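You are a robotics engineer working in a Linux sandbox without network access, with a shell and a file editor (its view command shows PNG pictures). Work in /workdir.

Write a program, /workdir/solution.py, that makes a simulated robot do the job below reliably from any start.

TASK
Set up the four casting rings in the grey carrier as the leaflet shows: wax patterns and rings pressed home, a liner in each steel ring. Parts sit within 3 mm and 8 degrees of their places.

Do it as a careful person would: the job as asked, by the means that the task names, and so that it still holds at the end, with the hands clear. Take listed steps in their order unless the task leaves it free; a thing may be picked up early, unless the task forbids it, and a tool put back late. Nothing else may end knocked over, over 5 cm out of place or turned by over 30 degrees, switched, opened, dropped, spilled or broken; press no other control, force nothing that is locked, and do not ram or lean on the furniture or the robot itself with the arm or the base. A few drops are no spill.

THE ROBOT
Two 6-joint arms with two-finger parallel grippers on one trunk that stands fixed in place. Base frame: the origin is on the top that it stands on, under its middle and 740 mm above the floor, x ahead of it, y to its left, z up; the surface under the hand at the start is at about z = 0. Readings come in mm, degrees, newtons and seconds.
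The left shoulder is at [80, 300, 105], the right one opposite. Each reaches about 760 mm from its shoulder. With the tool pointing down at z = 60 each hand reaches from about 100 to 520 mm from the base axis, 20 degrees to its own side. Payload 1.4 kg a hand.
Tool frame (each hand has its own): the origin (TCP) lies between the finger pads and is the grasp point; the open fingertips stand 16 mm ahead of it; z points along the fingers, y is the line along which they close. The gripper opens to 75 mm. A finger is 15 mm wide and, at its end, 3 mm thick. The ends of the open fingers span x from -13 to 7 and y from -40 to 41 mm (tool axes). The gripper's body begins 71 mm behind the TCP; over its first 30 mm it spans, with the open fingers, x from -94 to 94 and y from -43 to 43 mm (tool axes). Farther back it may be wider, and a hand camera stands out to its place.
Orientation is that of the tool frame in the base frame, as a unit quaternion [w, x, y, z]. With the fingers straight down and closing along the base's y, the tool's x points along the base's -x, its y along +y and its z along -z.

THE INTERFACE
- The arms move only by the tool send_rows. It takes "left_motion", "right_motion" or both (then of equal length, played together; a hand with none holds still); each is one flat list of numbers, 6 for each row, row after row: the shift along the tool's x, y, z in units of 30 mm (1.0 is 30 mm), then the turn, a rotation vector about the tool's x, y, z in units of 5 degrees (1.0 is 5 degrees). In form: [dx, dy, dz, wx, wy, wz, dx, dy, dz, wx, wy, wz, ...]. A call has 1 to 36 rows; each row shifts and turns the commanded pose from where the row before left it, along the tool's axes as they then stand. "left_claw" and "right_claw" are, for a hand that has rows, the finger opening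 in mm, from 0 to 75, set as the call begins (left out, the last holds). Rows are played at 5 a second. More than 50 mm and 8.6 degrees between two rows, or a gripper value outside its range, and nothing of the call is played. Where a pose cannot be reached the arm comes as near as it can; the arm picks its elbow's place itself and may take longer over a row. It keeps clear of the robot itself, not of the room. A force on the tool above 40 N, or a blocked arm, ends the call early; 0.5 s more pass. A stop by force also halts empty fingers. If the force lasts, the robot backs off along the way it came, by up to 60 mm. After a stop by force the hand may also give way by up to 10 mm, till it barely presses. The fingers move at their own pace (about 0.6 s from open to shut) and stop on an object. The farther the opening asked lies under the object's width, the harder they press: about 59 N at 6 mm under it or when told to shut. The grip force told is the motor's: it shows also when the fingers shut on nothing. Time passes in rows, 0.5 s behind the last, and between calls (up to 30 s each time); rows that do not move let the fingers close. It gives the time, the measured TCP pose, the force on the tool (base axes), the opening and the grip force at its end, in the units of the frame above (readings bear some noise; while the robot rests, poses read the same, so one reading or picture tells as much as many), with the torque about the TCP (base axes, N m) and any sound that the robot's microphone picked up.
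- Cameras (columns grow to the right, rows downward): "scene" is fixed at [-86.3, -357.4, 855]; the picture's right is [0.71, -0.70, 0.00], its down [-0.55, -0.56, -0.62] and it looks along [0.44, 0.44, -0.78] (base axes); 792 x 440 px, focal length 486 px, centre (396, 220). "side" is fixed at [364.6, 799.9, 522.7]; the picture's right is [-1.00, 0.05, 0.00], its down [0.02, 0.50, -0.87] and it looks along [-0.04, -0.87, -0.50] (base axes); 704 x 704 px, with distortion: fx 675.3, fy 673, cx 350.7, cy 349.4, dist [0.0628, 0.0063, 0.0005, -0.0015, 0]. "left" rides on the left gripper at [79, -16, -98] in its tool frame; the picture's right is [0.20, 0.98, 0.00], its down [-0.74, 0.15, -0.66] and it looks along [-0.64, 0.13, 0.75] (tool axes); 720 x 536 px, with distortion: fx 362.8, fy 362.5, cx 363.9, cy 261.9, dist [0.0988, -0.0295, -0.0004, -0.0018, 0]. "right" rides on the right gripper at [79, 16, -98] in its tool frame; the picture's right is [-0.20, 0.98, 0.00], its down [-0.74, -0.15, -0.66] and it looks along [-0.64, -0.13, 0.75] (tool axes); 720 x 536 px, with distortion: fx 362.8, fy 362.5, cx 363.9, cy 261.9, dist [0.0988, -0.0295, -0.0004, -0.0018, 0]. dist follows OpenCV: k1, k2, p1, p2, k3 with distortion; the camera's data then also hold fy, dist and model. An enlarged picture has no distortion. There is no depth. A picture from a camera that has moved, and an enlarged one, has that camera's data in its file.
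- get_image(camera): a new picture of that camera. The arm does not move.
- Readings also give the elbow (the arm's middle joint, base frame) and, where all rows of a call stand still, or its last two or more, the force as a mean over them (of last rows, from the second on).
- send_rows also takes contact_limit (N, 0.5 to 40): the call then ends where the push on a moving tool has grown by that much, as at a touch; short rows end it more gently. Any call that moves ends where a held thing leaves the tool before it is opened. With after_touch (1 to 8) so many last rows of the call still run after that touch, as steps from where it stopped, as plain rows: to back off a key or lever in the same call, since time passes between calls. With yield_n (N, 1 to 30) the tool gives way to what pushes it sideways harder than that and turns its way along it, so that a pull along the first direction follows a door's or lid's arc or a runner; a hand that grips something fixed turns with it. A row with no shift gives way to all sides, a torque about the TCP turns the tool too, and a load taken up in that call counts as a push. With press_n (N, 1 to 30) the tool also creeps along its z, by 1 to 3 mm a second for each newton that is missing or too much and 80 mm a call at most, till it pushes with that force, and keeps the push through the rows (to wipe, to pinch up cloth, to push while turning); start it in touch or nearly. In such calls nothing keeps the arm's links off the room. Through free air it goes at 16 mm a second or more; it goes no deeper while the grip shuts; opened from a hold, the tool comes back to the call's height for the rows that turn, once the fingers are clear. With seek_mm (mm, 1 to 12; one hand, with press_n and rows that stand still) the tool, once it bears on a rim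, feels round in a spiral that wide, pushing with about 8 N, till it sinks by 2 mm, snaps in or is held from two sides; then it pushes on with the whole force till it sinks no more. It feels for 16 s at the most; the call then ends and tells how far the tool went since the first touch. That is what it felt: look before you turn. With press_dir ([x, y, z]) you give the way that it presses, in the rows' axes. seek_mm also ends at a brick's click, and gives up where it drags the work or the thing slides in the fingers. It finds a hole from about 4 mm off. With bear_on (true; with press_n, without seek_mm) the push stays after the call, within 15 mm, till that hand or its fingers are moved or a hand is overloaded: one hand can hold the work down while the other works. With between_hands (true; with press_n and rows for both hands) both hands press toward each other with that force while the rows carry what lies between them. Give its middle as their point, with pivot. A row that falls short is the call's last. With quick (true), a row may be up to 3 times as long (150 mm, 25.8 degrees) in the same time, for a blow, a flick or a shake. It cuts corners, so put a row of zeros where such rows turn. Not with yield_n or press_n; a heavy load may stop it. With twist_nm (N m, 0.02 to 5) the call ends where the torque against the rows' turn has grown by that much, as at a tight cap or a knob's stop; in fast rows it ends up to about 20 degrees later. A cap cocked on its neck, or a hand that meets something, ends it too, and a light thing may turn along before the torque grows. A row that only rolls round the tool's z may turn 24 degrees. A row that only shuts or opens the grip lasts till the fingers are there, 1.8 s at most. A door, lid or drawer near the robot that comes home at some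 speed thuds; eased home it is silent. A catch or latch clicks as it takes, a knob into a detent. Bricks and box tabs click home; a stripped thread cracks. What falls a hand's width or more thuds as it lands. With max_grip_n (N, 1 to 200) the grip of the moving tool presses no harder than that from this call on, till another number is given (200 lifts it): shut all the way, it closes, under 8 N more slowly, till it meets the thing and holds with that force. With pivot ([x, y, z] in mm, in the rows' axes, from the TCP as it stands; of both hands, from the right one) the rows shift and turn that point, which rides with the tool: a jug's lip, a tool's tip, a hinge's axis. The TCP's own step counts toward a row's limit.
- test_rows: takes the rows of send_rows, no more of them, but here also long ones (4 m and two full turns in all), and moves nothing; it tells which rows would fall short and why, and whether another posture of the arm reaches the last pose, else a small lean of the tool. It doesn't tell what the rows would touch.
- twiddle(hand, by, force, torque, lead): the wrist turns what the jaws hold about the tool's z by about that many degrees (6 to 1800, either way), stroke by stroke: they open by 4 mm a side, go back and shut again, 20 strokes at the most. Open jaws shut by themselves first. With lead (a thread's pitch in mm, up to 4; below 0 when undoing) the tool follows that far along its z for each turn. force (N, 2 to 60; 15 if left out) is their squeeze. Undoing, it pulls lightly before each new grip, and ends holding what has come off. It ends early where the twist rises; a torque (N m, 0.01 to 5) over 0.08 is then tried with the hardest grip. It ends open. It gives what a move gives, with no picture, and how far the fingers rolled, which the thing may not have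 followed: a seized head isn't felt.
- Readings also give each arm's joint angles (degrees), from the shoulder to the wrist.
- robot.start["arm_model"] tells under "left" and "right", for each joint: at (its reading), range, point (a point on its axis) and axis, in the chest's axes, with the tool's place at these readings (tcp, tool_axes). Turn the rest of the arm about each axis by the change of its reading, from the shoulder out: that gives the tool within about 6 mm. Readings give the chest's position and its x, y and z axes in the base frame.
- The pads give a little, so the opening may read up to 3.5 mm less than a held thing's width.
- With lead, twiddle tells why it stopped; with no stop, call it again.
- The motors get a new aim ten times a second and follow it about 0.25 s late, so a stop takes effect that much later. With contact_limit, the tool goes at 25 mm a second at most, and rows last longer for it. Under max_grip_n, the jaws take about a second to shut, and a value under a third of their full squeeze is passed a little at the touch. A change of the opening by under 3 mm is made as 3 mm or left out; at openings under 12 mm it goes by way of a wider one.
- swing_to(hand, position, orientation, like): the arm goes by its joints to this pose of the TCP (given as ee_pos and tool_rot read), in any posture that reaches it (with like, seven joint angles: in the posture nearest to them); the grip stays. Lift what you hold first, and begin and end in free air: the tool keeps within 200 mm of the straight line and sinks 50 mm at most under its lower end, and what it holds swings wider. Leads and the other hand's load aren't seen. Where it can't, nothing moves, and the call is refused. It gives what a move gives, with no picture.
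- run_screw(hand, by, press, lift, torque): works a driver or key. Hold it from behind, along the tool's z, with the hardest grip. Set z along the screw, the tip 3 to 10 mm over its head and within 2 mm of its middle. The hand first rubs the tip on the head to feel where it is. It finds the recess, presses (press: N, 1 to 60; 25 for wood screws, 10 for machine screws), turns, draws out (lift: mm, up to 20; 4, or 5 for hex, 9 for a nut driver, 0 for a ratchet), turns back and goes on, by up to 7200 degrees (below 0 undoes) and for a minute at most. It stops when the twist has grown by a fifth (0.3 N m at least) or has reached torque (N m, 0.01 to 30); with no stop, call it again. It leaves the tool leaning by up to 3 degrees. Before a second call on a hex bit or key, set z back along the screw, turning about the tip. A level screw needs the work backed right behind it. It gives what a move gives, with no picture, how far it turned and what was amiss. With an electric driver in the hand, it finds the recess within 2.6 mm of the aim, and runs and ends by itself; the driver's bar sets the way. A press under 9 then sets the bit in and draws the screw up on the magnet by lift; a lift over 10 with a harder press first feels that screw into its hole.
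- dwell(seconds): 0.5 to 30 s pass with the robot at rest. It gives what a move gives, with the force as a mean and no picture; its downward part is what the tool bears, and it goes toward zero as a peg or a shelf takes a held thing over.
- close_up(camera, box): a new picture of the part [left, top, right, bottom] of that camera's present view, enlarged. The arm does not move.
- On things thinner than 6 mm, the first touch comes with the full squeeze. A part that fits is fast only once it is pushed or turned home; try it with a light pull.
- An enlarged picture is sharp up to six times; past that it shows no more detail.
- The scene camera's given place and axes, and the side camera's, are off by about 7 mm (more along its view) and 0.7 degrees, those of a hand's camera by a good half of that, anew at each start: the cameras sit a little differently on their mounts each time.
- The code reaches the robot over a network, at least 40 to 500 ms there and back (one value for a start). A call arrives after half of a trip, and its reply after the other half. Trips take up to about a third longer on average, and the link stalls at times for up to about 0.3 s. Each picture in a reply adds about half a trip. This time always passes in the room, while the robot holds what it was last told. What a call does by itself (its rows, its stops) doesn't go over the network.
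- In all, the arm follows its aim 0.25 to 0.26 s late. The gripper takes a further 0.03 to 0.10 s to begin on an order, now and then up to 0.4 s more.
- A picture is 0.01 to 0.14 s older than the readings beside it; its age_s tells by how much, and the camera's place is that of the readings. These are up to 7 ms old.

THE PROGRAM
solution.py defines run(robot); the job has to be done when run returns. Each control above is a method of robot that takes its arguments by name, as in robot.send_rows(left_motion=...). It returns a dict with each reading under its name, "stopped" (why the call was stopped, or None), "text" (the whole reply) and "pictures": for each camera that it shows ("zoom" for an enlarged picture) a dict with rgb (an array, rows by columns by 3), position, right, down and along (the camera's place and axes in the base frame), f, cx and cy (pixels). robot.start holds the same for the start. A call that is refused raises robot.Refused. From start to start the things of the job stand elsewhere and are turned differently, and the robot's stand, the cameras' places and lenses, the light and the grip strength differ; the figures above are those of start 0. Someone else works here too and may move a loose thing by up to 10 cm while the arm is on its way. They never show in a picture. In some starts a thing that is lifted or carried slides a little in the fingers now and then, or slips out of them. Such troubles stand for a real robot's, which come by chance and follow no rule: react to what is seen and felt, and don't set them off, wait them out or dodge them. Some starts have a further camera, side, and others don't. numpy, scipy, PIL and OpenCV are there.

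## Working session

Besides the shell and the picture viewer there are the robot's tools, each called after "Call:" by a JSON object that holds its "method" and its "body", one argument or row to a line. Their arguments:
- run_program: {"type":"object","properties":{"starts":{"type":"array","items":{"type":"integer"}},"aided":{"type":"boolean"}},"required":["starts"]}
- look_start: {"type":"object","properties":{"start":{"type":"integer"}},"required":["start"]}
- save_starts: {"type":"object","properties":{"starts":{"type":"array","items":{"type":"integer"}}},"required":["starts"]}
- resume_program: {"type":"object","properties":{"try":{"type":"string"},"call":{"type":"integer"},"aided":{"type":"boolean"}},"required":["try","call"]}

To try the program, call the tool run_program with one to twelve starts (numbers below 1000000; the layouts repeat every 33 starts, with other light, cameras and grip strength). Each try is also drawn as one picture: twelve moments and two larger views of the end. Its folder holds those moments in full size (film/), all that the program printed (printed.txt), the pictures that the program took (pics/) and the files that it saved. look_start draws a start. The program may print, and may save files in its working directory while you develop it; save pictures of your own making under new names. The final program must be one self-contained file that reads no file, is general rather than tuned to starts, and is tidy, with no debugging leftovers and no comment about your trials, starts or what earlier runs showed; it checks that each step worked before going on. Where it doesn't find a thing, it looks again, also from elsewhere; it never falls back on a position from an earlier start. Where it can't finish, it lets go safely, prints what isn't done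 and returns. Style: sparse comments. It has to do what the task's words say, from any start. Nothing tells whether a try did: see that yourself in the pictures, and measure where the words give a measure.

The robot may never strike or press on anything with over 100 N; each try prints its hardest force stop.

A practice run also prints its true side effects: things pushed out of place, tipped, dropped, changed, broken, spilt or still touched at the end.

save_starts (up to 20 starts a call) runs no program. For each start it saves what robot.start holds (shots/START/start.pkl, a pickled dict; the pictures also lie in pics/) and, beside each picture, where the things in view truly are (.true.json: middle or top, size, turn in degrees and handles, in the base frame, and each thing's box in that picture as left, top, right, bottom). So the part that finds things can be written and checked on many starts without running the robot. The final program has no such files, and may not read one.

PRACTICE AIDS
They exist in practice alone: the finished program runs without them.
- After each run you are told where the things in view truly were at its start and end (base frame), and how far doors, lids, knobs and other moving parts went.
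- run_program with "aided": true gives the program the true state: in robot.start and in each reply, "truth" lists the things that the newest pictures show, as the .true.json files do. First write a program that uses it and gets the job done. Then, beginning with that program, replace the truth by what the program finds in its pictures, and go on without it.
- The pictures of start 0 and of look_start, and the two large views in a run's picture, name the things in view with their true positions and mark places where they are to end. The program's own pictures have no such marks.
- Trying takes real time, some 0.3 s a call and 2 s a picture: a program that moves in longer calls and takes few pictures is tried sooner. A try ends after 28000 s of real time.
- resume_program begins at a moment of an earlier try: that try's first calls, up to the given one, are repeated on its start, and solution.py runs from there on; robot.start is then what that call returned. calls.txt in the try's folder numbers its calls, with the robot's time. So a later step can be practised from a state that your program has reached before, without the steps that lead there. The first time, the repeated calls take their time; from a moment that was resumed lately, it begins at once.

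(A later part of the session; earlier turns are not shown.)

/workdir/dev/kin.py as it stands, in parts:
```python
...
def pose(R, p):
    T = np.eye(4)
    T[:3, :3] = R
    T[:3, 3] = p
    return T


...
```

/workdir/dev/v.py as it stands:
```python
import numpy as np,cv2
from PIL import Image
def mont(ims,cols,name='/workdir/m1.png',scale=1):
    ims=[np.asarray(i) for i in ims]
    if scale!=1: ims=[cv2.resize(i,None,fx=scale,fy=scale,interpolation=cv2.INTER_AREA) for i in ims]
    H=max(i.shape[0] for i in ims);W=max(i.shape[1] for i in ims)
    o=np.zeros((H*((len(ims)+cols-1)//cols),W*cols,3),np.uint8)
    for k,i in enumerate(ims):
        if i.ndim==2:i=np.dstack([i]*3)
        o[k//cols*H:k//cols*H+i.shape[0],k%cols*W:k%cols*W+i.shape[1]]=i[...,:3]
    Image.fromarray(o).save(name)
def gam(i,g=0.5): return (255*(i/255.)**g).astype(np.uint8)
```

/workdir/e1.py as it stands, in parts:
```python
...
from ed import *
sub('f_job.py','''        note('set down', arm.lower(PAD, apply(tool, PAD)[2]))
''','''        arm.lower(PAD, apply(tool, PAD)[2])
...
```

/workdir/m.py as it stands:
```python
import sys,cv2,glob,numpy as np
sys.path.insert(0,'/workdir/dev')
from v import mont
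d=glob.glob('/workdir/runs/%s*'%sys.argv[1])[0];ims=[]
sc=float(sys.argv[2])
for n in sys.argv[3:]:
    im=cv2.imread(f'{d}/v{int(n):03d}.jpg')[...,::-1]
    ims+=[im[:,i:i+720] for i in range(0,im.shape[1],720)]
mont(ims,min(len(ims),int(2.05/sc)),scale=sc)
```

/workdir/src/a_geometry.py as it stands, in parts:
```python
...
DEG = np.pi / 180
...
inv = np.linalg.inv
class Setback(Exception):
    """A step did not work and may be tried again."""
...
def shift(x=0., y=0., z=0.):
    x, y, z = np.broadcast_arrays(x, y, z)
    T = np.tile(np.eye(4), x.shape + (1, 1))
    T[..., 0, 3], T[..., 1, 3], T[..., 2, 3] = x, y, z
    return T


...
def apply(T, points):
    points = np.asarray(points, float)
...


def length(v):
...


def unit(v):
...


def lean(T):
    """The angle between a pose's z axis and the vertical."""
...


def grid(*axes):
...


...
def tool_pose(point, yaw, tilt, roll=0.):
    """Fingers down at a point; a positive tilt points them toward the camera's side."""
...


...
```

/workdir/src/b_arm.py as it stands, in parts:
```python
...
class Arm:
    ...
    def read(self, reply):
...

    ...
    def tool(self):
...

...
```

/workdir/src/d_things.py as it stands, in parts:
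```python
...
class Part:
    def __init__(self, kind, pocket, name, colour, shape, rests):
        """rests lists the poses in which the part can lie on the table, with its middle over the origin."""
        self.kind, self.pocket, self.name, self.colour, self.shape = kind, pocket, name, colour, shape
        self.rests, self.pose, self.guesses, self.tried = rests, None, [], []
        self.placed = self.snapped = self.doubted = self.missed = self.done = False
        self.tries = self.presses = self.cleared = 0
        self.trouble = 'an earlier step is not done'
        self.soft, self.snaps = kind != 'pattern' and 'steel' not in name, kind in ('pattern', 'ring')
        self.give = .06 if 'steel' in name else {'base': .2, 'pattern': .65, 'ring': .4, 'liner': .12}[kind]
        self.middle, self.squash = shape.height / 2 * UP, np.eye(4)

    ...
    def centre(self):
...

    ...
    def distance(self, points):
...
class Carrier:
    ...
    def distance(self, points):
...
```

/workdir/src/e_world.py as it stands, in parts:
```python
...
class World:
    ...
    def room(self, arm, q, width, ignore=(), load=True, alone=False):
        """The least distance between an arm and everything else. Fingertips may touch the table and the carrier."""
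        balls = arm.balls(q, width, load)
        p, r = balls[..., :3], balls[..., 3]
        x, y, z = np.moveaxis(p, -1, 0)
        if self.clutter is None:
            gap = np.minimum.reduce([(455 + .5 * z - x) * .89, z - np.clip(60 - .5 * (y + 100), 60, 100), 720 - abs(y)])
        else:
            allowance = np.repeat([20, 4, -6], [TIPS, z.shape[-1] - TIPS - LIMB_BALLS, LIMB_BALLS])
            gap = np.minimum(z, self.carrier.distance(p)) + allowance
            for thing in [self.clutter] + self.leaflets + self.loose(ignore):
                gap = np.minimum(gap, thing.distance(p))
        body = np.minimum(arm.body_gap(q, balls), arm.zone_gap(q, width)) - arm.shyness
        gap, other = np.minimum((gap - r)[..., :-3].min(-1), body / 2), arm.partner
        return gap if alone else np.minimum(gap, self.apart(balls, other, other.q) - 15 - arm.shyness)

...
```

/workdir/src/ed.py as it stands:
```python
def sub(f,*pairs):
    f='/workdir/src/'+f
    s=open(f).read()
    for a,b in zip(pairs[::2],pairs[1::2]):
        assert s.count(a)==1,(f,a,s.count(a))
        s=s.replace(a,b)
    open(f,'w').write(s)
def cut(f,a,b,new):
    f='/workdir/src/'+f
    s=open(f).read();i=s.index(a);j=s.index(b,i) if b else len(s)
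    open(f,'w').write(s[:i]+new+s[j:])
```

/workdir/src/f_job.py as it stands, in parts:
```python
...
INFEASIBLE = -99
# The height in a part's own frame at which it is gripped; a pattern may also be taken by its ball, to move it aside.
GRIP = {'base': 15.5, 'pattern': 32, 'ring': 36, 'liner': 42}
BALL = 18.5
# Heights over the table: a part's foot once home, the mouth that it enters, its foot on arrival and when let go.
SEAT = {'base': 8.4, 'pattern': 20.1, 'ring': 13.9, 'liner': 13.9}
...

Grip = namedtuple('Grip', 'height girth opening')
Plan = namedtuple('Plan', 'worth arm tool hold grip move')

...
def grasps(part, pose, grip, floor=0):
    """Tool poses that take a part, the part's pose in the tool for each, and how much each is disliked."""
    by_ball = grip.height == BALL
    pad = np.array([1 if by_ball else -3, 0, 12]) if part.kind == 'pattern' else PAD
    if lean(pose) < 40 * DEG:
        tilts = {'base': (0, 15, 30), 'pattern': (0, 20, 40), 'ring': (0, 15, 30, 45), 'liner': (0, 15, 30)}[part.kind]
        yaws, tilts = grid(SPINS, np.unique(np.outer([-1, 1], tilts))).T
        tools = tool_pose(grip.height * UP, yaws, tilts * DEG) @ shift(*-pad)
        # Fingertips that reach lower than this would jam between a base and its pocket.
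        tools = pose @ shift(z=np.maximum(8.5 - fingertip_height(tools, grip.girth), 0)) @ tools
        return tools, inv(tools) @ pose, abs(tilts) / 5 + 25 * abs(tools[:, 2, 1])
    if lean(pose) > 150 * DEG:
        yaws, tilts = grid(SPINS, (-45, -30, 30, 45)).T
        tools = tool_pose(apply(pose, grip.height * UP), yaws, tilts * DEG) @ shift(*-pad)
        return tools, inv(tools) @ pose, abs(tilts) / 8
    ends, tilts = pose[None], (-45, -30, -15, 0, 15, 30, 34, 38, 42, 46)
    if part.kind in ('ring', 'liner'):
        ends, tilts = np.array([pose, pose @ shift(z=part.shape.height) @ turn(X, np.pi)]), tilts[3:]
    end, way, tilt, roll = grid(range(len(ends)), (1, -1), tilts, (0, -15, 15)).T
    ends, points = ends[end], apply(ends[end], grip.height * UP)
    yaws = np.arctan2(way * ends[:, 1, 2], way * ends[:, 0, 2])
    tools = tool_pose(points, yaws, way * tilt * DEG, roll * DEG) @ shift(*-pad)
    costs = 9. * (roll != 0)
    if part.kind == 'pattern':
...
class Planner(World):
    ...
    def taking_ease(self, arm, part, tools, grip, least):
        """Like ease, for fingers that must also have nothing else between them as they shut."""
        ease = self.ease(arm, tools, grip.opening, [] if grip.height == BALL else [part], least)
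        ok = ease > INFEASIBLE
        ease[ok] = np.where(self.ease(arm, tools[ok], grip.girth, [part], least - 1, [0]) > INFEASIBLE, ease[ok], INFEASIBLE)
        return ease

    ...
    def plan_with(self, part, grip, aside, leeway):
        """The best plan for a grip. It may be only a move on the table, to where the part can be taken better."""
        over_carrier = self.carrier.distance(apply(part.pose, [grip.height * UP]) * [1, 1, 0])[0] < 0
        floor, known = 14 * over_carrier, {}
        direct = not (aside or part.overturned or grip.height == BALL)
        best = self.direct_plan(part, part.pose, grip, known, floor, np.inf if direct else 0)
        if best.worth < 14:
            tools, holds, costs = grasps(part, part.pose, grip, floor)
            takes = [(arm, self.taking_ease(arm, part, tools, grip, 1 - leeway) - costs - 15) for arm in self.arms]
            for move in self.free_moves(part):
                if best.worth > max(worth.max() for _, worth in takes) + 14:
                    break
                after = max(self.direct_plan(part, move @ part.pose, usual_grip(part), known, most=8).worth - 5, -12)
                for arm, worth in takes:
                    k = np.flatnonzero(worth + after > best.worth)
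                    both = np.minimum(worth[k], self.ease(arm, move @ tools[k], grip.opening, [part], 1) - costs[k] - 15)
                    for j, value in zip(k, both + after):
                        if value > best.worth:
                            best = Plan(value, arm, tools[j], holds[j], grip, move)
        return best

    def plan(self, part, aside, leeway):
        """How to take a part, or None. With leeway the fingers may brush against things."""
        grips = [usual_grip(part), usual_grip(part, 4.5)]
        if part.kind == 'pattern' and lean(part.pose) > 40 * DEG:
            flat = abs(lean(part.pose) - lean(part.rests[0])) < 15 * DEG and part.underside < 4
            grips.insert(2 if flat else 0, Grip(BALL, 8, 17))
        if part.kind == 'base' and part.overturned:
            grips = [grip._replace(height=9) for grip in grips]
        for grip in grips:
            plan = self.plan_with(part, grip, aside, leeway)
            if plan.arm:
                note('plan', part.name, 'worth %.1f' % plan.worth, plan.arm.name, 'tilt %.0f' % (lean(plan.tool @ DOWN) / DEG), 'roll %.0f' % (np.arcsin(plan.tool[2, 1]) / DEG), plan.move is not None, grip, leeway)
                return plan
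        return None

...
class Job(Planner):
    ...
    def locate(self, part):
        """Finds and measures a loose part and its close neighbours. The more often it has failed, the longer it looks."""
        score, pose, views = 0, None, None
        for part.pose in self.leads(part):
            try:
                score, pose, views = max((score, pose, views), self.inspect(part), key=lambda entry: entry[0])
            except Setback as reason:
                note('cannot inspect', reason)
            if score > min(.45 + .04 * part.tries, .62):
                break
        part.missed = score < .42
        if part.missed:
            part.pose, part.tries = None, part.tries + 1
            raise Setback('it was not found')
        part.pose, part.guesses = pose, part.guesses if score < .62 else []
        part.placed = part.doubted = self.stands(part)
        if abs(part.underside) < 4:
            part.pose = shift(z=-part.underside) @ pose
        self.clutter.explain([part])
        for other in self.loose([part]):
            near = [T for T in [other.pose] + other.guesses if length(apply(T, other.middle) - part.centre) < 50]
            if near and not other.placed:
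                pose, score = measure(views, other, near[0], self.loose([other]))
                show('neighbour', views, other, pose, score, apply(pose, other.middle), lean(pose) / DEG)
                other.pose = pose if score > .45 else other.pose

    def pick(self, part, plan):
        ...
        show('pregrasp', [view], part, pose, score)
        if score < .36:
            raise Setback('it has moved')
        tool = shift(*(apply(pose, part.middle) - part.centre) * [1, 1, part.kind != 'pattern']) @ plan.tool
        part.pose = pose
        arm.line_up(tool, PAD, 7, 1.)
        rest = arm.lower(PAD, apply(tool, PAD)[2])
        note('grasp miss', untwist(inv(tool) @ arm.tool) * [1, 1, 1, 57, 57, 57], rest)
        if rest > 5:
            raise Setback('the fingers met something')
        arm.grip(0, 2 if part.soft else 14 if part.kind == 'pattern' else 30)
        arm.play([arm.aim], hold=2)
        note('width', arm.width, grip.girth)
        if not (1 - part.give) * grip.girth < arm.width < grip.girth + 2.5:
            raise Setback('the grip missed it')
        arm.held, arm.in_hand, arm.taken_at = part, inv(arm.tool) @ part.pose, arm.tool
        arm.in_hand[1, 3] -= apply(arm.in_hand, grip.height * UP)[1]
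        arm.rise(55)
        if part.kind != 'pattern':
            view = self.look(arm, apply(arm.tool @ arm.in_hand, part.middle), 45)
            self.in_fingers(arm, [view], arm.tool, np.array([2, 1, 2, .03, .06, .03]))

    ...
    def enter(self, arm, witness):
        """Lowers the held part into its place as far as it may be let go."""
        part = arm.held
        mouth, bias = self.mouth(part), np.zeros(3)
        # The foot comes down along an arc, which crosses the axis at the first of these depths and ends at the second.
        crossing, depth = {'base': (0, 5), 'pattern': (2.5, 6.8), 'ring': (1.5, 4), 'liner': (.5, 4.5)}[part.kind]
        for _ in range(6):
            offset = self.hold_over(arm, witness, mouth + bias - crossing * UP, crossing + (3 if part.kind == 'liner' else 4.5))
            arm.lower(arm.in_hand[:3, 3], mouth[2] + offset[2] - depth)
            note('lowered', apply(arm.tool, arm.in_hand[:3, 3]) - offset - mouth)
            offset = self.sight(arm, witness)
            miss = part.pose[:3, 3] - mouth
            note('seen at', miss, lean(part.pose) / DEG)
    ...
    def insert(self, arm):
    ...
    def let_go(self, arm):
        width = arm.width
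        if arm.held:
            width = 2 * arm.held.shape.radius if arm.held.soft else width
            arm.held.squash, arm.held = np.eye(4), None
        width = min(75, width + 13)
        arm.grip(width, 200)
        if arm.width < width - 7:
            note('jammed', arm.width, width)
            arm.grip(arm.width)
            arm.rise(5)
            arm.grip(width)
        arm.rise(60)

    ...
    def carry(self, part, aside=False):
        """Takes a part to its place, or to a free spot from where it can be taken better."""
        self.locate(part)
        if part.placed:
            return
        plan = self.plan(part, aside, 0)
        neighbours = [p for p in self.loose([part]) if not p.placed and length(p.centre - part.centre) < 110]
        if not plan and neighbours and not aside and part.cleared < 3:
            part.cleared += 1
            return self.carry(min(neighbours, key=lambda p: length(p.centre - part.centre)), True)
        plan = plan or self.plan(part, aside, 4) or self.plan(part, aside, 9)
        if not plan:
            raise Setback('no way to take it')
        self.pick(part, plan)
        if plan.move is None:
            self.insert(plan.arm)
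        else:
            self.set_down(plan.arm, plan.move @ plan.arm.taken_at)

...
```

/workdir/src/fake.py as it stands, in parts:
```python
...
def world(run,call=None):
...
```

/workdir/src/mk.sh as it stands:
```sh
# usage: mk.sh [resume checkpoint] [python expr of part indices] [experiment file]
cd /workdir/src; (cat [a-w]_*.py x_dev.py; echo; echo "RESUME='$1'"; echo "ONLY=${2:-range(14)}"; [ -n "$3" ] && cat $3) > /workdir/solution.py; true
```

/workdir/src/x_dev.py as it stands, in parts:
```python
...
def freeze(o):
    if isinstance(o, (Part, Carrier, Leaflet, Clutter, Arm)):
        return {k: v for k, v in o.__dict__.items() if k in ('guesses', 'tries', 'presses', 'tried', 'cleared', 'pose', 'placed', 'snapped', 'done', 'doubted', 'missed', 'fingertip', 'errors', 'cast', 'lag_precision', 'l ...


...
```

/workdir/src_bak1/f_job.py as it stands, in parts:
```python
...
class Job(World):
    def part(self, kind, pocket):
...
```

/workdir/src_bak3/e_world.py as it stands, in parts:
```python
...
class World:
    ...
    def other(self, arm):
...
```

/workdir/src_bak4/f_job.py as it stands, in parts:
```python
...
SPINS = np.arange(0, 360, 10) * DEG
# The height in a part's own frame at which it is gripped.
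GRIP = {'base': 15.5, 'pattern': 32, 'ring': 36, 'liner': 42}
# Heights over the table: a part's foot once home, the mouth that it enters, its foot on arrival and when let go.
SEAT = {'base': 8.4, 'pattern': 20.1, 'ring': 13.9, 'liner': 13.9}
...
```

```bash
cd /workdir; cp -r src src_bak9; grep -nE "=====|SETBACK|found|plan |neighbour|inspect|pregrasp|grasp miss|around" runs/041_start63/log.txt | cut -c1-330 | sed -n 1,140p
```

```text
1:[149] found [('red sprue base', array([273.5, 476.8,  10.9]), 0), ('green sprue base', array([299.7, 385.5,  11.1]), 0), ('yellow sprue base', array([ -2.9, 487.7,  10.1]), 0), ('blue sprue base', array([192.1, 423.5,  11.1]), 0), ('red wax pattern', array([375. , 314. ,   2.6]), 3), ('green wax pattern', array([309. , 359. , 
3:[149] ===== red sprue base t=359 cpu=77 rss=492
4:[155] #1 inspect share 0.92 [273.5 476.8  11.4] 0.07 0.34
5:[155] #2 neighbour share 0.12 [282.2 461.2   8.5] 88.0
6:[155] plan red sprue base worth 14.1 left tilt 0 roll -0 False Grip(height=15.5, girth=np.float64(43.0), opening=np.float64(61.0)) 0
7:[158] #3 pregrasp share 0.85
8:[163] grasp miss [-0.6 -0.8 -0.7 -0.  -0.4  3.3] 0.65
41:[217] SETBACK red sprue base it did not go home
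42:[222] ===== red sprue base t=493 cpu=94 rss=555
52:[250] ===== green sprue base t=534 cpu=100 rss=555
53:[258] #33 inspect share 0.90 [299.6 385.6  11.3] 0.03 0.31
54:[258] #34 neighbour share 0.29 [308.1 361.4  15.5] 82.67
55:[258] plan green sprue base worth 15.6 left tilt 0 roll -0 False Grip(height=15.5, girth=np.float64(49.0), opening=np.float64(67.0)) 0
56:[261] #35 pregrasp share 0.85
57:[265] grasp miss [-0.4  0.1  0.2  0.3 -0.  -0.1] -0.17
75:[287] ===== yellow sprue base t=604 cpu=111 rss=555
76:[293] #47 inspect share 0.92 [ -2.6 484.7  11.3] 0.17 0.19
77:[293] #48 neighbour share 0.28 [ 25.4 476.2   4.1] 89.17
78:[293] plan yellow sprue base worth 20.0 left tilt 0 roll 0 False Grip(height=15.5, girth=np.float64(54.0), opening=np.float64(72.0)) 0
79:[296] #49 pregrasp share 0.89
80:[300] grasp miss [-0.7 -1.   1.1  0.   0.2  0.9] -1.14
104:[331] ===== blue sprue base t=689 cpu=122 rss=555
105:[337] #65 inspect share 0.89 [192.1 424.4  10.6] 0.28 -0.52
106:[337] #66 neighbour share 0.28 [202.8 397.4   5.1] 69.6
107:[337] plan blue sprue base worth 20.0 left tilt 0 roll 0 False Grip(height=15.5, girth=np.float64(59.0), opening=75) 0
108:[340] #67 pregrasp share 0.86
109:[344] grasp miss [-0.9 -0.   0.4 -0.2  0.1 -2.6] -0.41
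115:[354] SETBACK blue sprue base stopped in row 11 (left hand): the held thing left the tool; the commanded pose is now the measured one
116:[356] ===== blue sprue base t=725 cpu=128 rss=555
117:[362] #69 inspect share 0.17 [257.6 337.5  18.8] 3.01 6.3
118:[362] #70 around share 0.92 0.04 [246.6 370.5  10.8] 0.09 -0.26
119:[362] #71 around share 0.88 0.04 [246.6 370.5  10.8] 0.09 -0.22
120:[362] #72 around share 0.91 0.1 [246.6 370.5  10.8] 0.09 -0.22
121:[362] #73 around share 0.39 0.1 [276.8 369.1  32.6] 45.13 3.94
122:[362] #74 around share 0.50 0.1 [246.4 367.5  26.5] 46.22 -2.41
123:[362] #75 around share 0.90 0.1 [246.6 370.5   5.9] 179.8 -5.09
124:[362] #76 around share 0.90 0.1 [246.6 370.5   5.9] 179.91 -5.08
125:[362] #77 around share 0.91 0.1 [246.6 370.5   6. ] 179.69 -5.07
126:[362] #78 around share 0.34 0.1 [266.2 375.2  23.7] 133.05 -1.95
127:[362] #79 around share 0.38 0.1 [244.5 365.6  21.9] 133.12 -3.78
128:[362] #80 neighbour share 0.04 [203.1 393.    7.8] 72.61
129:[362] plan blue sprue base worth 20.0 left tilt 0 roll 0 False Grip(height=15.5, girth=np.float64(59.0), opening=75) 0
130:[365] #81 pregrasp share 0.85
131:[369] grasp miss [-0.8  0.3  0.2 -0.8  0.4 -0.4] -0.15
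161:[421] SETBACK blue sprue base it did not go home
162:[426] ===== blue sprue base t=878 cpu=168 rss=555
172:[452] SETBACK blue sprue base it did not go home
173:[457] ===== blue sprue base t=922 cpu=175 rss=555
183:[482] SETBACK blue sprue base it did not go home
184:[487] ===== blue sprue base t=962 cpu=181 rss=555
194:[514] ===== red wax pattern t=998 cpu=188 rss=555
195:[520] #123 inspect share 0.59 [376.1 311.9   3. ] 85.14 -0.74
196:[520] plan red wax pattern worth 8.8 left tilt 0 roll 0 True Grip(height=32, girth=10.0, opening=28.0) 0
197:[523] #124 pregrasp share 0.66
198:[528] grasp miss [ 0.5  0.7 -0.5  0.2 -0.2  2.7] 0.49
201:[546] #125 inspect share 0.75 [234.7  39.2   4.2] 86.27 0.38
202:[546] #126 neighbour share 0.11 [281.6  29.1  13.2] 91.64
203:[546] plan red wax pattern worth 16.3 right tilt 34 roll 0 False Grip(height=32, girth=10.0, opening=28.0) 0
204:[553] #127 pregrasp share 0.66
205:[558] grasp miss [ 0.3  0.  -1.8  0.4  0.1 -0.1] 1.65
234:[611] ===== green wax pattern t=1171 cpu=204 rss=555
235:[617] #143 inspect share -0.00 [309.1 358.8  13.7] 86.88 5.96
236:[623] #144 inspect share 0.22 [281.9  26.   14.2] 103.03 0.74
237:[623] #145 around share 0.12 0.04 [312.4  60.5   5.7] 91.2 -5.14
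238:[623] #146 around share 0.39 0.04 [286.   18.1  12.5] 90.86 1.79
239:[623] #147 around share 0.12 0.04 [217.7  43.2  51.2] 39.97 36.91
240:[623] #148 around share 0.11 0.04 [301.9   8.5  48.7] 44.33 35.26
241:[623] #149 around share 0.12 0.04 [293.8   5.9  61.5] 47.1 48.58
242:[633] #150 inspect share 0.21 [291.7   6.7  14. ] 86.79 6.16
243:[633] #151 around share 0.34 0.04 [284.4  18.3  13.8] 92.52 2.59
244:[633] #152 around share 0.12 0.04 [317.1  23.1  -0.2] 102.24 -13.35
245:[633] #153 around share 0.31 0.04 [283.8  18.3  14.1] 92.76 6.08
246:[633] #154 around share 0.29 0.04 [290.6   5.5  28.3] 14.53 10.8
247:[633] #155 around share 0.18 0.04 [321.6  14.2  11. ] 30.68 -4.79
248:[641] #156 inspect share 0.00 [293.9 412.9  13.6] 87.06 7.75
251:[700] found [('green wax pattern', array([516. , 467. ,   2.6]), 3), ('large steel ring', array([156. , -12.3,  26.7]), 2)]
252:[706] #157 inspect share 0.23 [512.4 460.4   1.8] 86.23 -7.39
253:[706] #158 around share 0.76 0.04 [511.5 459.5   2.2] 85.79 -1.55
254:[706] #159 around share 0.56 0.04 [511.5 459.4   2.2] 86.0 -1.69
255:[706] #160 around share 0.55 0.04 [511.5 459.4   2.2] 85.98 -1.77
256:[706] #161 around share 0.28 0.04 [518.1 471.7   5.6] 15.54 -11.77
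257:[706] #162 around share 0.31 0.04 [510.8 458.9  18.8] 16.57 1.44
258:[706] plan green wax pattern worth -27.3 left tilt 21 roll -14 True Grip(height=32, girth=19.548000000000002, opening=37.548) 0
259:[709] #163 pregrasp share 0.68
260:[713] grasp miss [ 0.1 -0.1 -0.5  0.1 -0.1 -0.1] 0.56
263:[735] #164 inspect share 0.70 [314.5 384.1   3.4] 85.74 -0.68
264:[735] plan green wax pattern worth 8.4 left tilt 38 roll 0 False Grip(height=32, girth=19.548000000000002, opening=37.548) 0
265:[738] #165 pregrasp share 0.71
266:[744] grasp miss [ 1.  -1.  -1.1  0.1 -0.3 -1.6] 1.45
293:[794] ===== yellow wax pattern t=1558 cpu=271 rss=555
294:[800] #181 inspect share 0.46 [411.7 449.4   6.2] 79.42 -1.82
295:[800] #182 around share 0.74 0.04 [409.9 449.3   5.3] 76.72 -0.33
296:[800] #183 around share 0.24 0.04 [425.5 452.4   4.2] 94.54 -8.87
297:[800] #184 around share 0.73 0.04 [409.8 449.3   5.3] 76.6 -0.38
298:[800] #185 around share 0.32 0.04 [419.4 457.8  12.2] 43.42 -1.39
299:[800] #186 around share 0.25 0.04 [405.8 489.8  52.8] 48.91 40.28
300:[800] #187 neighbour share 0.64 [364.8 420.9  26.3] 86.08
301:[800] plan yellow wax pattern worth 3.5 left tilt 0 roll 0 True Grip(height=32, girth=21.858, opening=39.858000000000004) 0
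302:[803] #188 pregrasp share 0.60
303:[807] grasp miss [-0.3 -0.   0.1 -0.   0.1 -1.8] -0.06
306:[826] #189 inspect share 0.67 [190.6  56.9   6.3] 76.88 0.64
307:[826] plan yellow wax pattern worth 19.2 right tilt 15 roll 0 False Grip(height=32, girth=21.858, opening=39.858000000000004) 0
308:[831] #190 pregrasp share 0.66
309:[834] grasp miss [-0.4  0.1 -0.6 -0.3 -0.1  0. ] 0.51
338:[891] SETBACK yellow wax pattern it did not go home
339:[896] ===== yellow wax pattern t=1768 cpu=304 rss=555
352:[928] SETBACK yellow wax pattern it did not go home
353:[930] ===== blue wax pattern t=1843 cpu=312 rss=555
354:[936] #216 inspect share 0.51 [259.6 579.9   4.9] 71.45 -2.16
355:[936] #217 around share 0.70 0.04 [259.7 579.6   5.5] 71.91 -1.44
356:[936] #218 around share 0.25 0.04 [275.3 587.9  15.9] 76.79 6.45
357:[936] #219 around share 0.70 0.04 [259.8 579.6   5.5] 71.91 -1.45
358:[936] #220 around share 0.23 0.04 [273.6 574.2  13.4] 27.28 -2.82
359:[936] #221 around share 0.46 0.04 [259.2 581.5   0.1] 92.69 -13.05
360:[936] plan blue wax pattern worth -7.3 left tilt 21 roll 14 False Grip(height=32, girth=24.322000000000003, opening=42.322) 0
361:[939] #222 pregrasp share 0.59
362:[945] grasp miss [-0.8  1.  -1.4 -0.1 -0.2 -3. ] 1.34
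394:[1009] ===== yellow wax pattern t=2001 cpu=343 rss=555
402:[1030] ===== small steel ring t=2031 cpu=346 rss=555
403:[1036] #245 inspect share 0.80 [375.1 212.4  16.8] 89.59 -0.43
404:[1036] plan small steel ring worth 15.0 left tilt 0 roll 0 True Grip(height=36, girth=np.float64(34.0), opening=np.float64(52.0)) 0
405:[1039] #246 pregrasp share 0.72
406:[1043] grasp miss [ 0.9 -0.5  0.6  0.4  0.4  2.1] -0.57
410:[1064] #248 inspect share 0.73 [225.9  -8.9  17.4] 89.55 0.19
411:[1064] plan small steel ring worth 20.0 right tilt 30 roll 0 False Grip(height=36, girth=np.float64(34.0), opening=np.float64(52.0)) 0
412:[1067] #249 pregrasp share 0.69
413:[1078] grasp miss [ 28.7   1.6 -24.   -0.    4.3   1.5] 35.48
414:[1078] SETBACK small steel ring the fingers met something
415:[1085] ===== small steel ring t=2110 cpu=354 rss=555
416:[1093] #250 inspect share 0.80 [225.4  -8.2  16.9] 89.63 -0.24
417:[1093] plan small steel ring worth 15.0 right tilt 30 roll 0 False Grip(height=36, girth=np.float64(34.0), opening=np.float64(52.0)) 0
418:[1096] #251 pregrasp share 0.71
419:[1107] grasp miss [ 28.    0.  -25.3   0.5   3.9   2.6] 36.25
420:[1107] SETBACK small steel ring the fingers met something
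421:[1114] ===== green silicone ring t=2149 cpu=357 rss=555
422:[1120] #252 inspect share 0.85 [296.5  31.8  20.9] 89.89 0.86
423:[1120] plan green silicone ring worth 6.5 left tilt 0 roll 0 True Grip(height=36, girth=np.float64(40.0), opening=np.float64(58.0)) 0
424:[1123] #253 pregrasp share 0.80
425:[1129] grasp miss [ 0.7  0.3 -0.4 -0.5  0.2  0.6] 0.45
429:[1149] #255 inspect share 0.81 [409.3 128.4  20.9] 89.7 0.8
```

```bash
cd /workdir; grep -nE "found|large steel" runs/041_start63/log.txt | cut -c1-900; ls runs/041_start63 | grep -v "^v\|^ck"; sed -n 403,440p runs/041_start63/log.txt | cut -c1-200; python3 m.py 041_start63 0.6 248 249 251
```

```text
1:[149] found [('red sprue base', array([273.5, 476.8,  10.9]), 0), ('green sprue base', array([299.7, 385.5,  11.1]), 0), ('yellow sprue base', array([ -2.9, 487.7,  10.1]), 0), ('blue sprue base', array([192.1, 423.5,  11.1]), 0), ('red wax pattern', array([375. , 314. ,   2.6]), 3), ('green wax pattern', array([309. , 359. ,  13.6]), 3), ('yellow wax pattern', array([420. , 452. ,   5.7]), 3), ('blue wax pattern', array([261. , 578. ,   7.3]), 3), ('small steel ring', array([376.6, 213.9,  16.9]), 3), ('green silicone ring', array([297.8,  32.9,  20.4]), 0), ('yellow silicone ring', array([224.6, 107.6,  27.6]), 0), ('large steel ring', array([156.1, -13. ,  27.1]), 1), ('small ring liner', array([293.5, 120.6,  25.6]), 1), ('large ring liner', array([378.1,  -4. ,  25.4]), 1)]
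251:[700] found [('green wax pattern', array([516. , 467. ,   2.6]), 3), ('large steel ring', array([156. , -12.3,  26.7]), 2)]
495:[1287] ===== large steel ring t=2517 cpu=399 rss=555
516:[1366] found [('large steel ring', array([157.5, -12.5,  26.5]), 3)]
518:[1372] plan large steel ring worth 20.0 left tilt 0 roll 0 False Grip(height=36, girth=np.float64(50.0), opening=np.float64(68.0)) 0
calls.txt
film
film.png
log.txt
pics
printed.txt
solution.py
[1036] #245 inspect share 0.80 [375.1 212.4  16.8] 89.59 -0.43
[1036] plan small steel ring worth 15.0 left tilt 0 roll 0 True Grip(height=36, girth=np.float64(34.0), opening=np.float64(52.0)) 0
[1039] #246 pregrasp share 0.72
[1043] grasp miss [ 0.9 -0.5  0.6  0.4  0.4  2.1] -0.57
[1045] width 33.2 34.0
[1048] #247 held share 0.78 [-0.3  0.2  0.1 -0.   0.1  1.8]
[1053] set down 0.29
[1064] #248 inspect share 0.73 [225.9  -8.9  17.4] 89.55 0.19
[1064] plan small steel ring worth 20.0 right tilt 30 roll 0 False Grip(height=36, girth=np.float64(34.0), opening=np.float64(52.0)) 0
[1067] #249 pregrasp share 0.69
[1078] grasp miss [ 28.7   1.6 -24.   -0.    4.3   1.5] 35.48
[1078] SETBACK small steel ring the fingers met something
[1085] ===== small steel ring t=2110 cpu=354 rss=555
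[1093] #250 inspect share 0.80 [225.4  -8.2  16.9] 89.63 -0.24
[1093] plan small steel ring worth 15.0 right tilt 30 roll 0 False Grip(height=36, girth=np.float64(34.0), opening=np.float64(52.0)) 0
[1096] #251 pregrasp share 0.71
[1107] grasp miss [ 28.    0.  -25.3   0.5   3.9   2.6] 36.25
[1107] SETBACK small steel ring the fingers met something
[1114] ===== green silicone ring t=2149 cpu=357 rss=555
[1120] #252 inspect share 0.85 [296.5  31.8  20.9] 89.89 0.86
[1120] plan green silicone ring worth 6.5 left tilt 0 roll 0 True Grip(height=36, girth=np.float64(40.0), opening=np.float64(58.0)) 0
[1123] #253 pregrasp share 0.80
[1129] grasp miss [ 0.7  0.3 -0.4 -0.5  0.2  0.6] 0.45
[1131] width 30.5 40.0
[1134] #254 held share 0.56 [-2.2 -0.   1.2 -0.8  2.6  1.5]
[1140] set down 0.57
[1149] #255 inspect share 0.81 [409.3 128.4  20.9] 89.7 0.8
[1149] plan green silicone ring worth 11.6 left tilt 42 roll 0 False Grip(height=36, girth=np.float64(40.0), opening=np.float64(58.0)) 0
[1152] #256 pregrasp share 0.80
[1158] grasp miss [ 0.3 -0.2 -0.3  0.8 -1.5 -0.3] 0.3
[1160] width 32.0 40.0
[1163] #257 held share 0.72 [-1.2 -0.4  1.3  1.6 -2.3  1.5]
[1163] fitting 6.36 tilt 47
[1169] witness [ 110.1 -135.   110.8] 0.49
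[1170] #258 anchor share 0.80 [-0.   0.9 -0.4]
[1171] #259 anchor share 0.86 [-1.1  1.1 -0.2]
[1171] #260 held share 0.66 [-3.3  0.7  5.3 -4.  -3.9 -3.7]
[1176] #261 anchor share 0.75 [-0.3  0.4 -0.1]
```

View /workdir/m1.png

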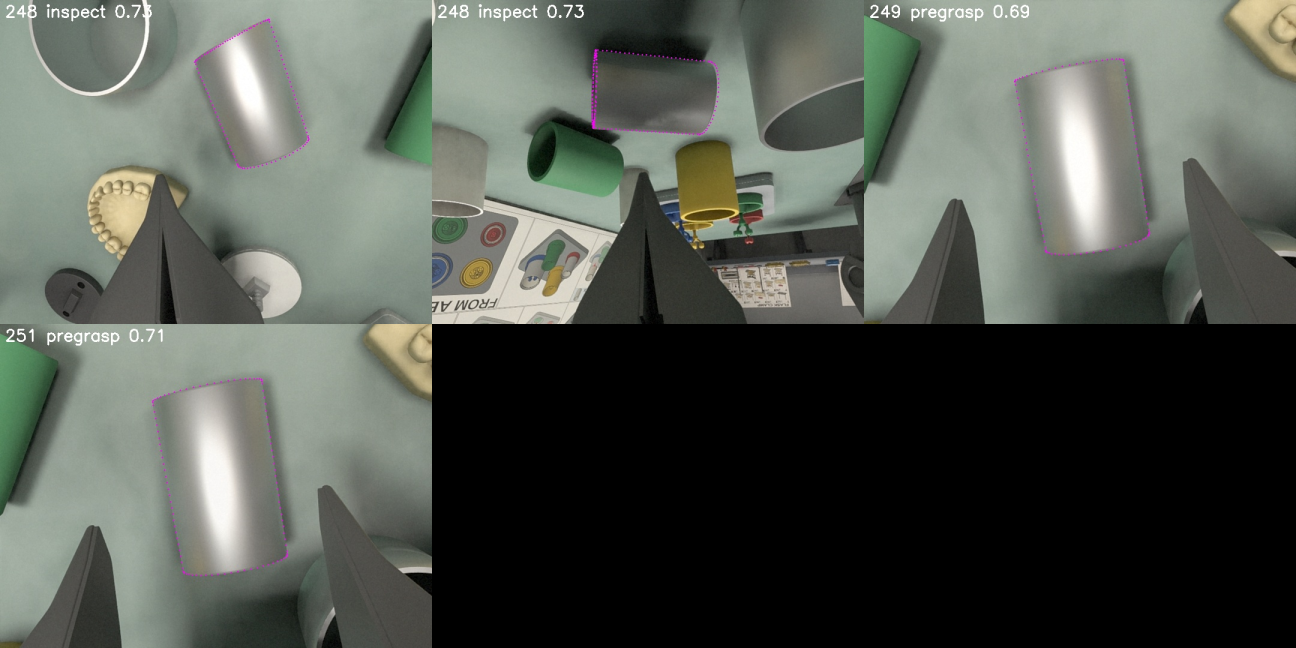

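```bash
cd /workdir; cat > t37.py <<'E'
exec(open('/workdir/src/fake.py').read())
for ck in (611,794,896,930,1009,1030,1085,1287):
    w=world('041_start63',ck);p=w.parts[11]
    print(ck,p.name,None if p.pose is None else (p.centre,lean(p.pose)/DEG),len(p.guesses))
E
python3 t37.py; sed -n 495,518p runs/041_start63/log.txt | cut -c1-160
```

```text
611 large steel ring (array([156.12, -12.99,  27.1 ]), np.float64(0.2720841248827888)) 1
794 large steel ring (array([155.98, -12.29,  26.65]), np.float64(0.4201894569842962)) 2
896 large steel ring (array([364.83, 420.87,  26.29]), np.float64(86.08087552139017)) 2
930 large steel ring (array([364.83, 420.87,  26.29]), np.float64(86.08087552139017)) 2
1009 large steel ring (array([364.83, 420.87,  26.29]), np.float64(86.08087552139017)) 2
1030 large steel ring (array([364.83, 420.87,  26.29]), np.float64(86.08087552139017)) 2
1085 large steel ring (array([364.83, 420.87,  26.29]), np.float64(86.08087552139017)) 2
1287 large steel ring (array([364.83, 420.87,  26.29]), np.float64(86.08087552139017)) 2
[1287] ===== large steel ring t=2517 cpu=399 rss=555
[1293] #291 inspect share 0.16 [367.3 422.9  27. ] 87.16 0.73
[1293] #292 around share 0.26 0.04 [381.  474.6  25.6] 85.56 -1.46
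[1293] #293 around share 0.32 0.04 [381.9 388.9  20.9] 84.04 -6.82
[1293] #294 around share 0.27 0.1 [359.6 416.4  51.8] 49.33 15.25
[1293] #295 around share 0.25 0.1 [385.7 380.3  18.4] 61.52 -16.43
[1293] #296 around share 0.30 0.1 [411.2 382.9  26. ] 62.25 -8.74
[1299] #297 inspect share 0.44 [382.5 416.5  28.5] 88.26 2.67
[1299] #298 around share 0.43 0.04 [382.6 471.3  28.4] 88.41 2.63
[1299] #299 around share 0.42 0.04 [382.2 424.7  22.9] 88.25 -2.88
[1299] #300 around share 0.39 0.1 [382.8 486.1   8.5] 87.71 -17.57
[1299] #301 around share 0.38 0.1 [419.8 403.9   6.7] 86.24 -19.99
[1299] #302 around share 0.35 0.1 [419.2 414.6  11.4] 86.24 -15.28
[1305] #303 inspect share 0.29 [367.9 479.2  28.9] 81.35 0.16
[1305] #304 around share 0.28 0.04 [365.1 425.8  27.8] 81.34 -1.02
[1305] #305 around share 0.31 0.04 [367.8 479.4  37.1] 81.36 8.31
[1305] #306 around share 0.31 0.1 [388.1 469.1  30.5] 68.97 -2.49
[1305] #307 around share 0.31 0.1 [336.9 443.5  67.2] 64.08 32.89
[1305] #308 around share 0.35 0.1 [323.9 457.5  32.2] 75.9 1.33
[1366] carrier [246.1 258.7] 0.9
[1366] carrier [246.4 258.7] 0.76
[1366] found [('large steel ring', array([157.5, -12.5,  26.5]), 3)]
[1372] #309 inspect share 0.76 [157.8 -12.   27.9] 0.12 0.87
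[1372] plan large steel ring worth 20.0 left tilt 0 roll 0 False Grip(height=36, girth=np.float64(50.0), opening=np.float64(68.0)) 0
```

```bash
cd /workdir; python3 m.py 041_start63 0.8 187 297
```

```text
(no output)
```

View /workdir/m1.png

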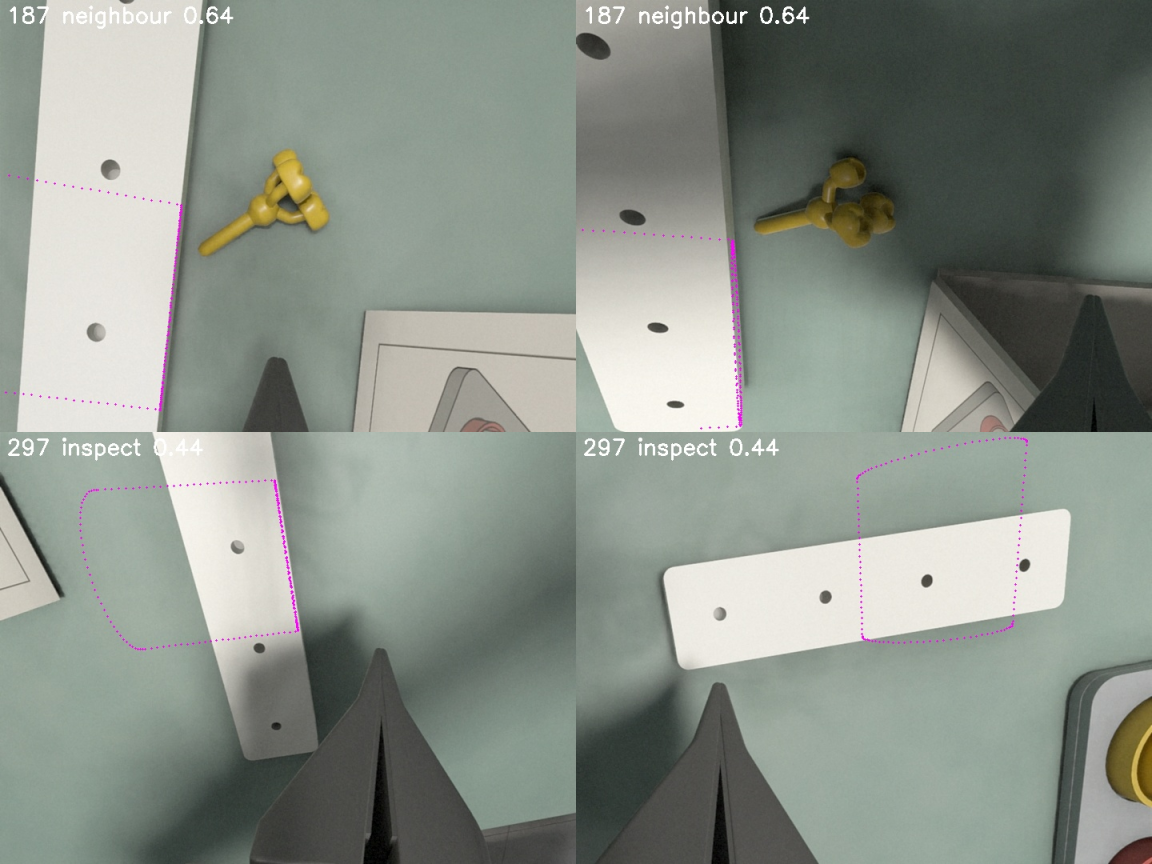

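```bash
cd /workdir; cat > /tmp/e.py <<'E'
import sys; sys.path.insert(0,'/workdir/src')
from ed import *
sub('e_world.py',
'''        """The least distance between an arm and everything else. Fingertips may touch the table and the carrier."""''',
'''        """The least distance between an arm and everything else. Fingertips may touch the table and the carrier's top."""''',
'''            gap = np.minimum(z, self.carrier.distance(p)) + allowance
''','''            gap = np.minimum(z + allowance, self.carrier.distance(p) + allowance * (z - r > 12))
''')
sub('f_job.py',
'''# The height in a part's own frame at which it is gripped; a pattern may also be taken by its ball, to move it aside.
GRIP = {'base': 15.5, 'pattern': 32, 'ring': 36, 'liner': 42}
BALL = 18.5
''','''# The height in a part's own frame at which it is gripped.
GRIP = {'base': 15.5, 'pattern': 32, 'ring': 36, 'liner': 42}
''',
'''Grip = namedtuple('Grip', 'height girth opening')
''','''# To move it aside, a lying pattern may also be taken by its ball, and a lying tube by its ends.
Grip = namedtuple('Grip', 'height girth opening by', defaults=[None])
''',
"by_ball = grip.height == BALL","by_ball = grip.by == 'ball'",
'''    ends, tilts = pose[None], (-45''','''    if grip.by == 'ends':
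        way, tilts, rolls = grid((90, -90), np.arange(-45, 46, 15), (0, -15, 15)).T
        yaws = np.arctan2(pose[1, 2], pose[0, 2]) + way * DEG
        tools = tool_pose(apply(pose, part.middle), yaws, tilts * DEG, rolls * DEG) @ shift(*-pad)
        return tools, inv(tools) @ pose, abs(tilts) / 8 + abs(rolls)
    ends, tilts = pose[None], (-45''',
"[] if grip.height == BALL else [part]","[] if grip.by == 'ball' else [part]",
"direct = not (aside or part.overturned or grip.height == BALL)","direct = not (aside or part.overturned or grip.by)",
'''            grips.insert(2 if flat else 0, Grip(BALL, 8, 17))
''','''            grips.insert(2 if flat else 0, Grip(18.5, 8, 17, 'ball'))
        if part.kind in ('ring', 'liner') and lean(part.pose) > 70 * DEG:
            grips.append(Grip(part.shape.height / 2, part.shape.height, part.shape.height + 16, 'ends'))
''',
'''        for grip in grips:
            plan = self.plan_with''','''        first = part.fumbles // 2 % len(grips)
        for grip in grips[first:] + grips[:first]:
            plan = self.plan_with''',
'''        if rest > 5:
            raise Setback('the fingers met something')
''','''        part.fumbles += 1
        if rest > 5:
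            raise Setback('the fingers met something')
''',
'''        arm.held, arm.in_hand, arm.taken_at = part, inv(arm.tool) @ part.pose, arm.tool
''','''        arm.held, arm.in_hand, arm.taken_at, part.fumbles = part, inv(arm.tool) @ part.pose, arm.tool, 0
''',
"width = 2 * arm.held.shape.radius if arm.held.soft else width","width = max(width, 2 * arm.held.shape.radius * arm.held.soft)",
"length(p.centre - part.centre) < 110]","length(p.centre - part.centre) < 150]",
'''            near = [T for T in [other.pose] + other.guesses if length''','''            poses = [other.pose] + other.guesses * (other.kind == 'pattern')
            near = [T for T in poses if length''',
'''        mouth, bias = self.mouth(part), np.zeros(3)
''','''        # A base is likelier to catch on the rim under the hand's camera, so it is aimed a little away from there.
        mouth, bias = self.mouth(part), -unit(arm.tool[:3, 0] * [1, 1, 0]) * (part.kind == 'base')
''')
sub('d_things.py',"self.tries = self.presses = self.cleared = 0","self.tries = self.fumbles = self.presses = self.cleared = 0")
sub('x_dev.py',"'tries', 'presses'","'tries', 'fumbles', 'presses'")
E
python3 /tmp/e.py; grep -n BALL src/*.py; cat > t38.py <<'E'
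exec(open('/workdir/src/fake.py').read())
import time
for ck,k in ((556,6),(589,6),(872,8)):
    w=world('041_start62',ck);p=w.parts[k]
    for a in w.arms:a.subject=p
    p.tried=[]
    print(ck,p.name,p.centre,lean(p.pose)/DEG,p.underside,w.carrier.distance(p.centre[None]))
    for f in (0,2,4):
      p.fumbles=f
      for lee in (0,4,9):
        t=time.time();pl=w.plan(p,False,lee)
        if pl: print('   fumbles',f,'t %.1f'%(time.time()-t));break
      else: print('none')
E
python3 t38.py
```

```text
src/e_world.py:7:TIPS, LIMB_BALLS = 24, 14
src/e_world.py:30:        return View(arm, np.vstack([self.robot_balls(arm), fingers, arm.balls(arm.q, arm.width)[-LIMB_BALLS:]]), point, half)
src/e_world.py:46:            allowance = np.repeat([20, 4, -6], [TIPS, z.shape[-1] - TIPS - LIMB_BALLS, LIMB_BALLS])
556 yellow wax pattern [342.    26.     5.75] 77.0 -2.946750021801928 [22.75]
plan yellow wax pattern worth 3.7 left tilt 0 roll 0 True Grip(height=18.5, girth=8, opening=17, by='ball') 0
   fumbles 0 t 4.0
plan yellow wax pattern worth 3.7 left tilt 0 roll 0 True Grip(height=18.5, girth=8, opening=17, by='ball') 0
   fumbles 2 t 2.1
plan yellow wax pattern worth 3.7 left tilt 0 roll 0 True Grip(height=18.5, girth=8, opening=17, by='ball') 0
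   fumbles 4 t 0.9
589 yellow wax pattern [342.53  27.17   6.04] 76.55922684389418 0.32000149412003287 [23.28]
plan yellow wax pattern worth -18.8 left tilt 47 roll -11 True Grip(height=32, girth=21.858, opening=30.858, by=None) 0
   fumbles 0 t 3.3
plan yellow wax pattern worth -18.7 left tilt 47 roll -11 True Grip(height=32, girth=21.858, opening=30.858, by=None) 0
   fumbles 2 t 2.0
plan yellow wax pattern worth 4.4 left tilt 0 roll 0 True Grip(height=18.5, girth=8, opening=17, by='ball') 0
   fumbles 4 t 0.6
872 small steel ring [ 153.16 -275.53   17.12] 89.75154461783765 0.0 [208.81]
none
none
none
```

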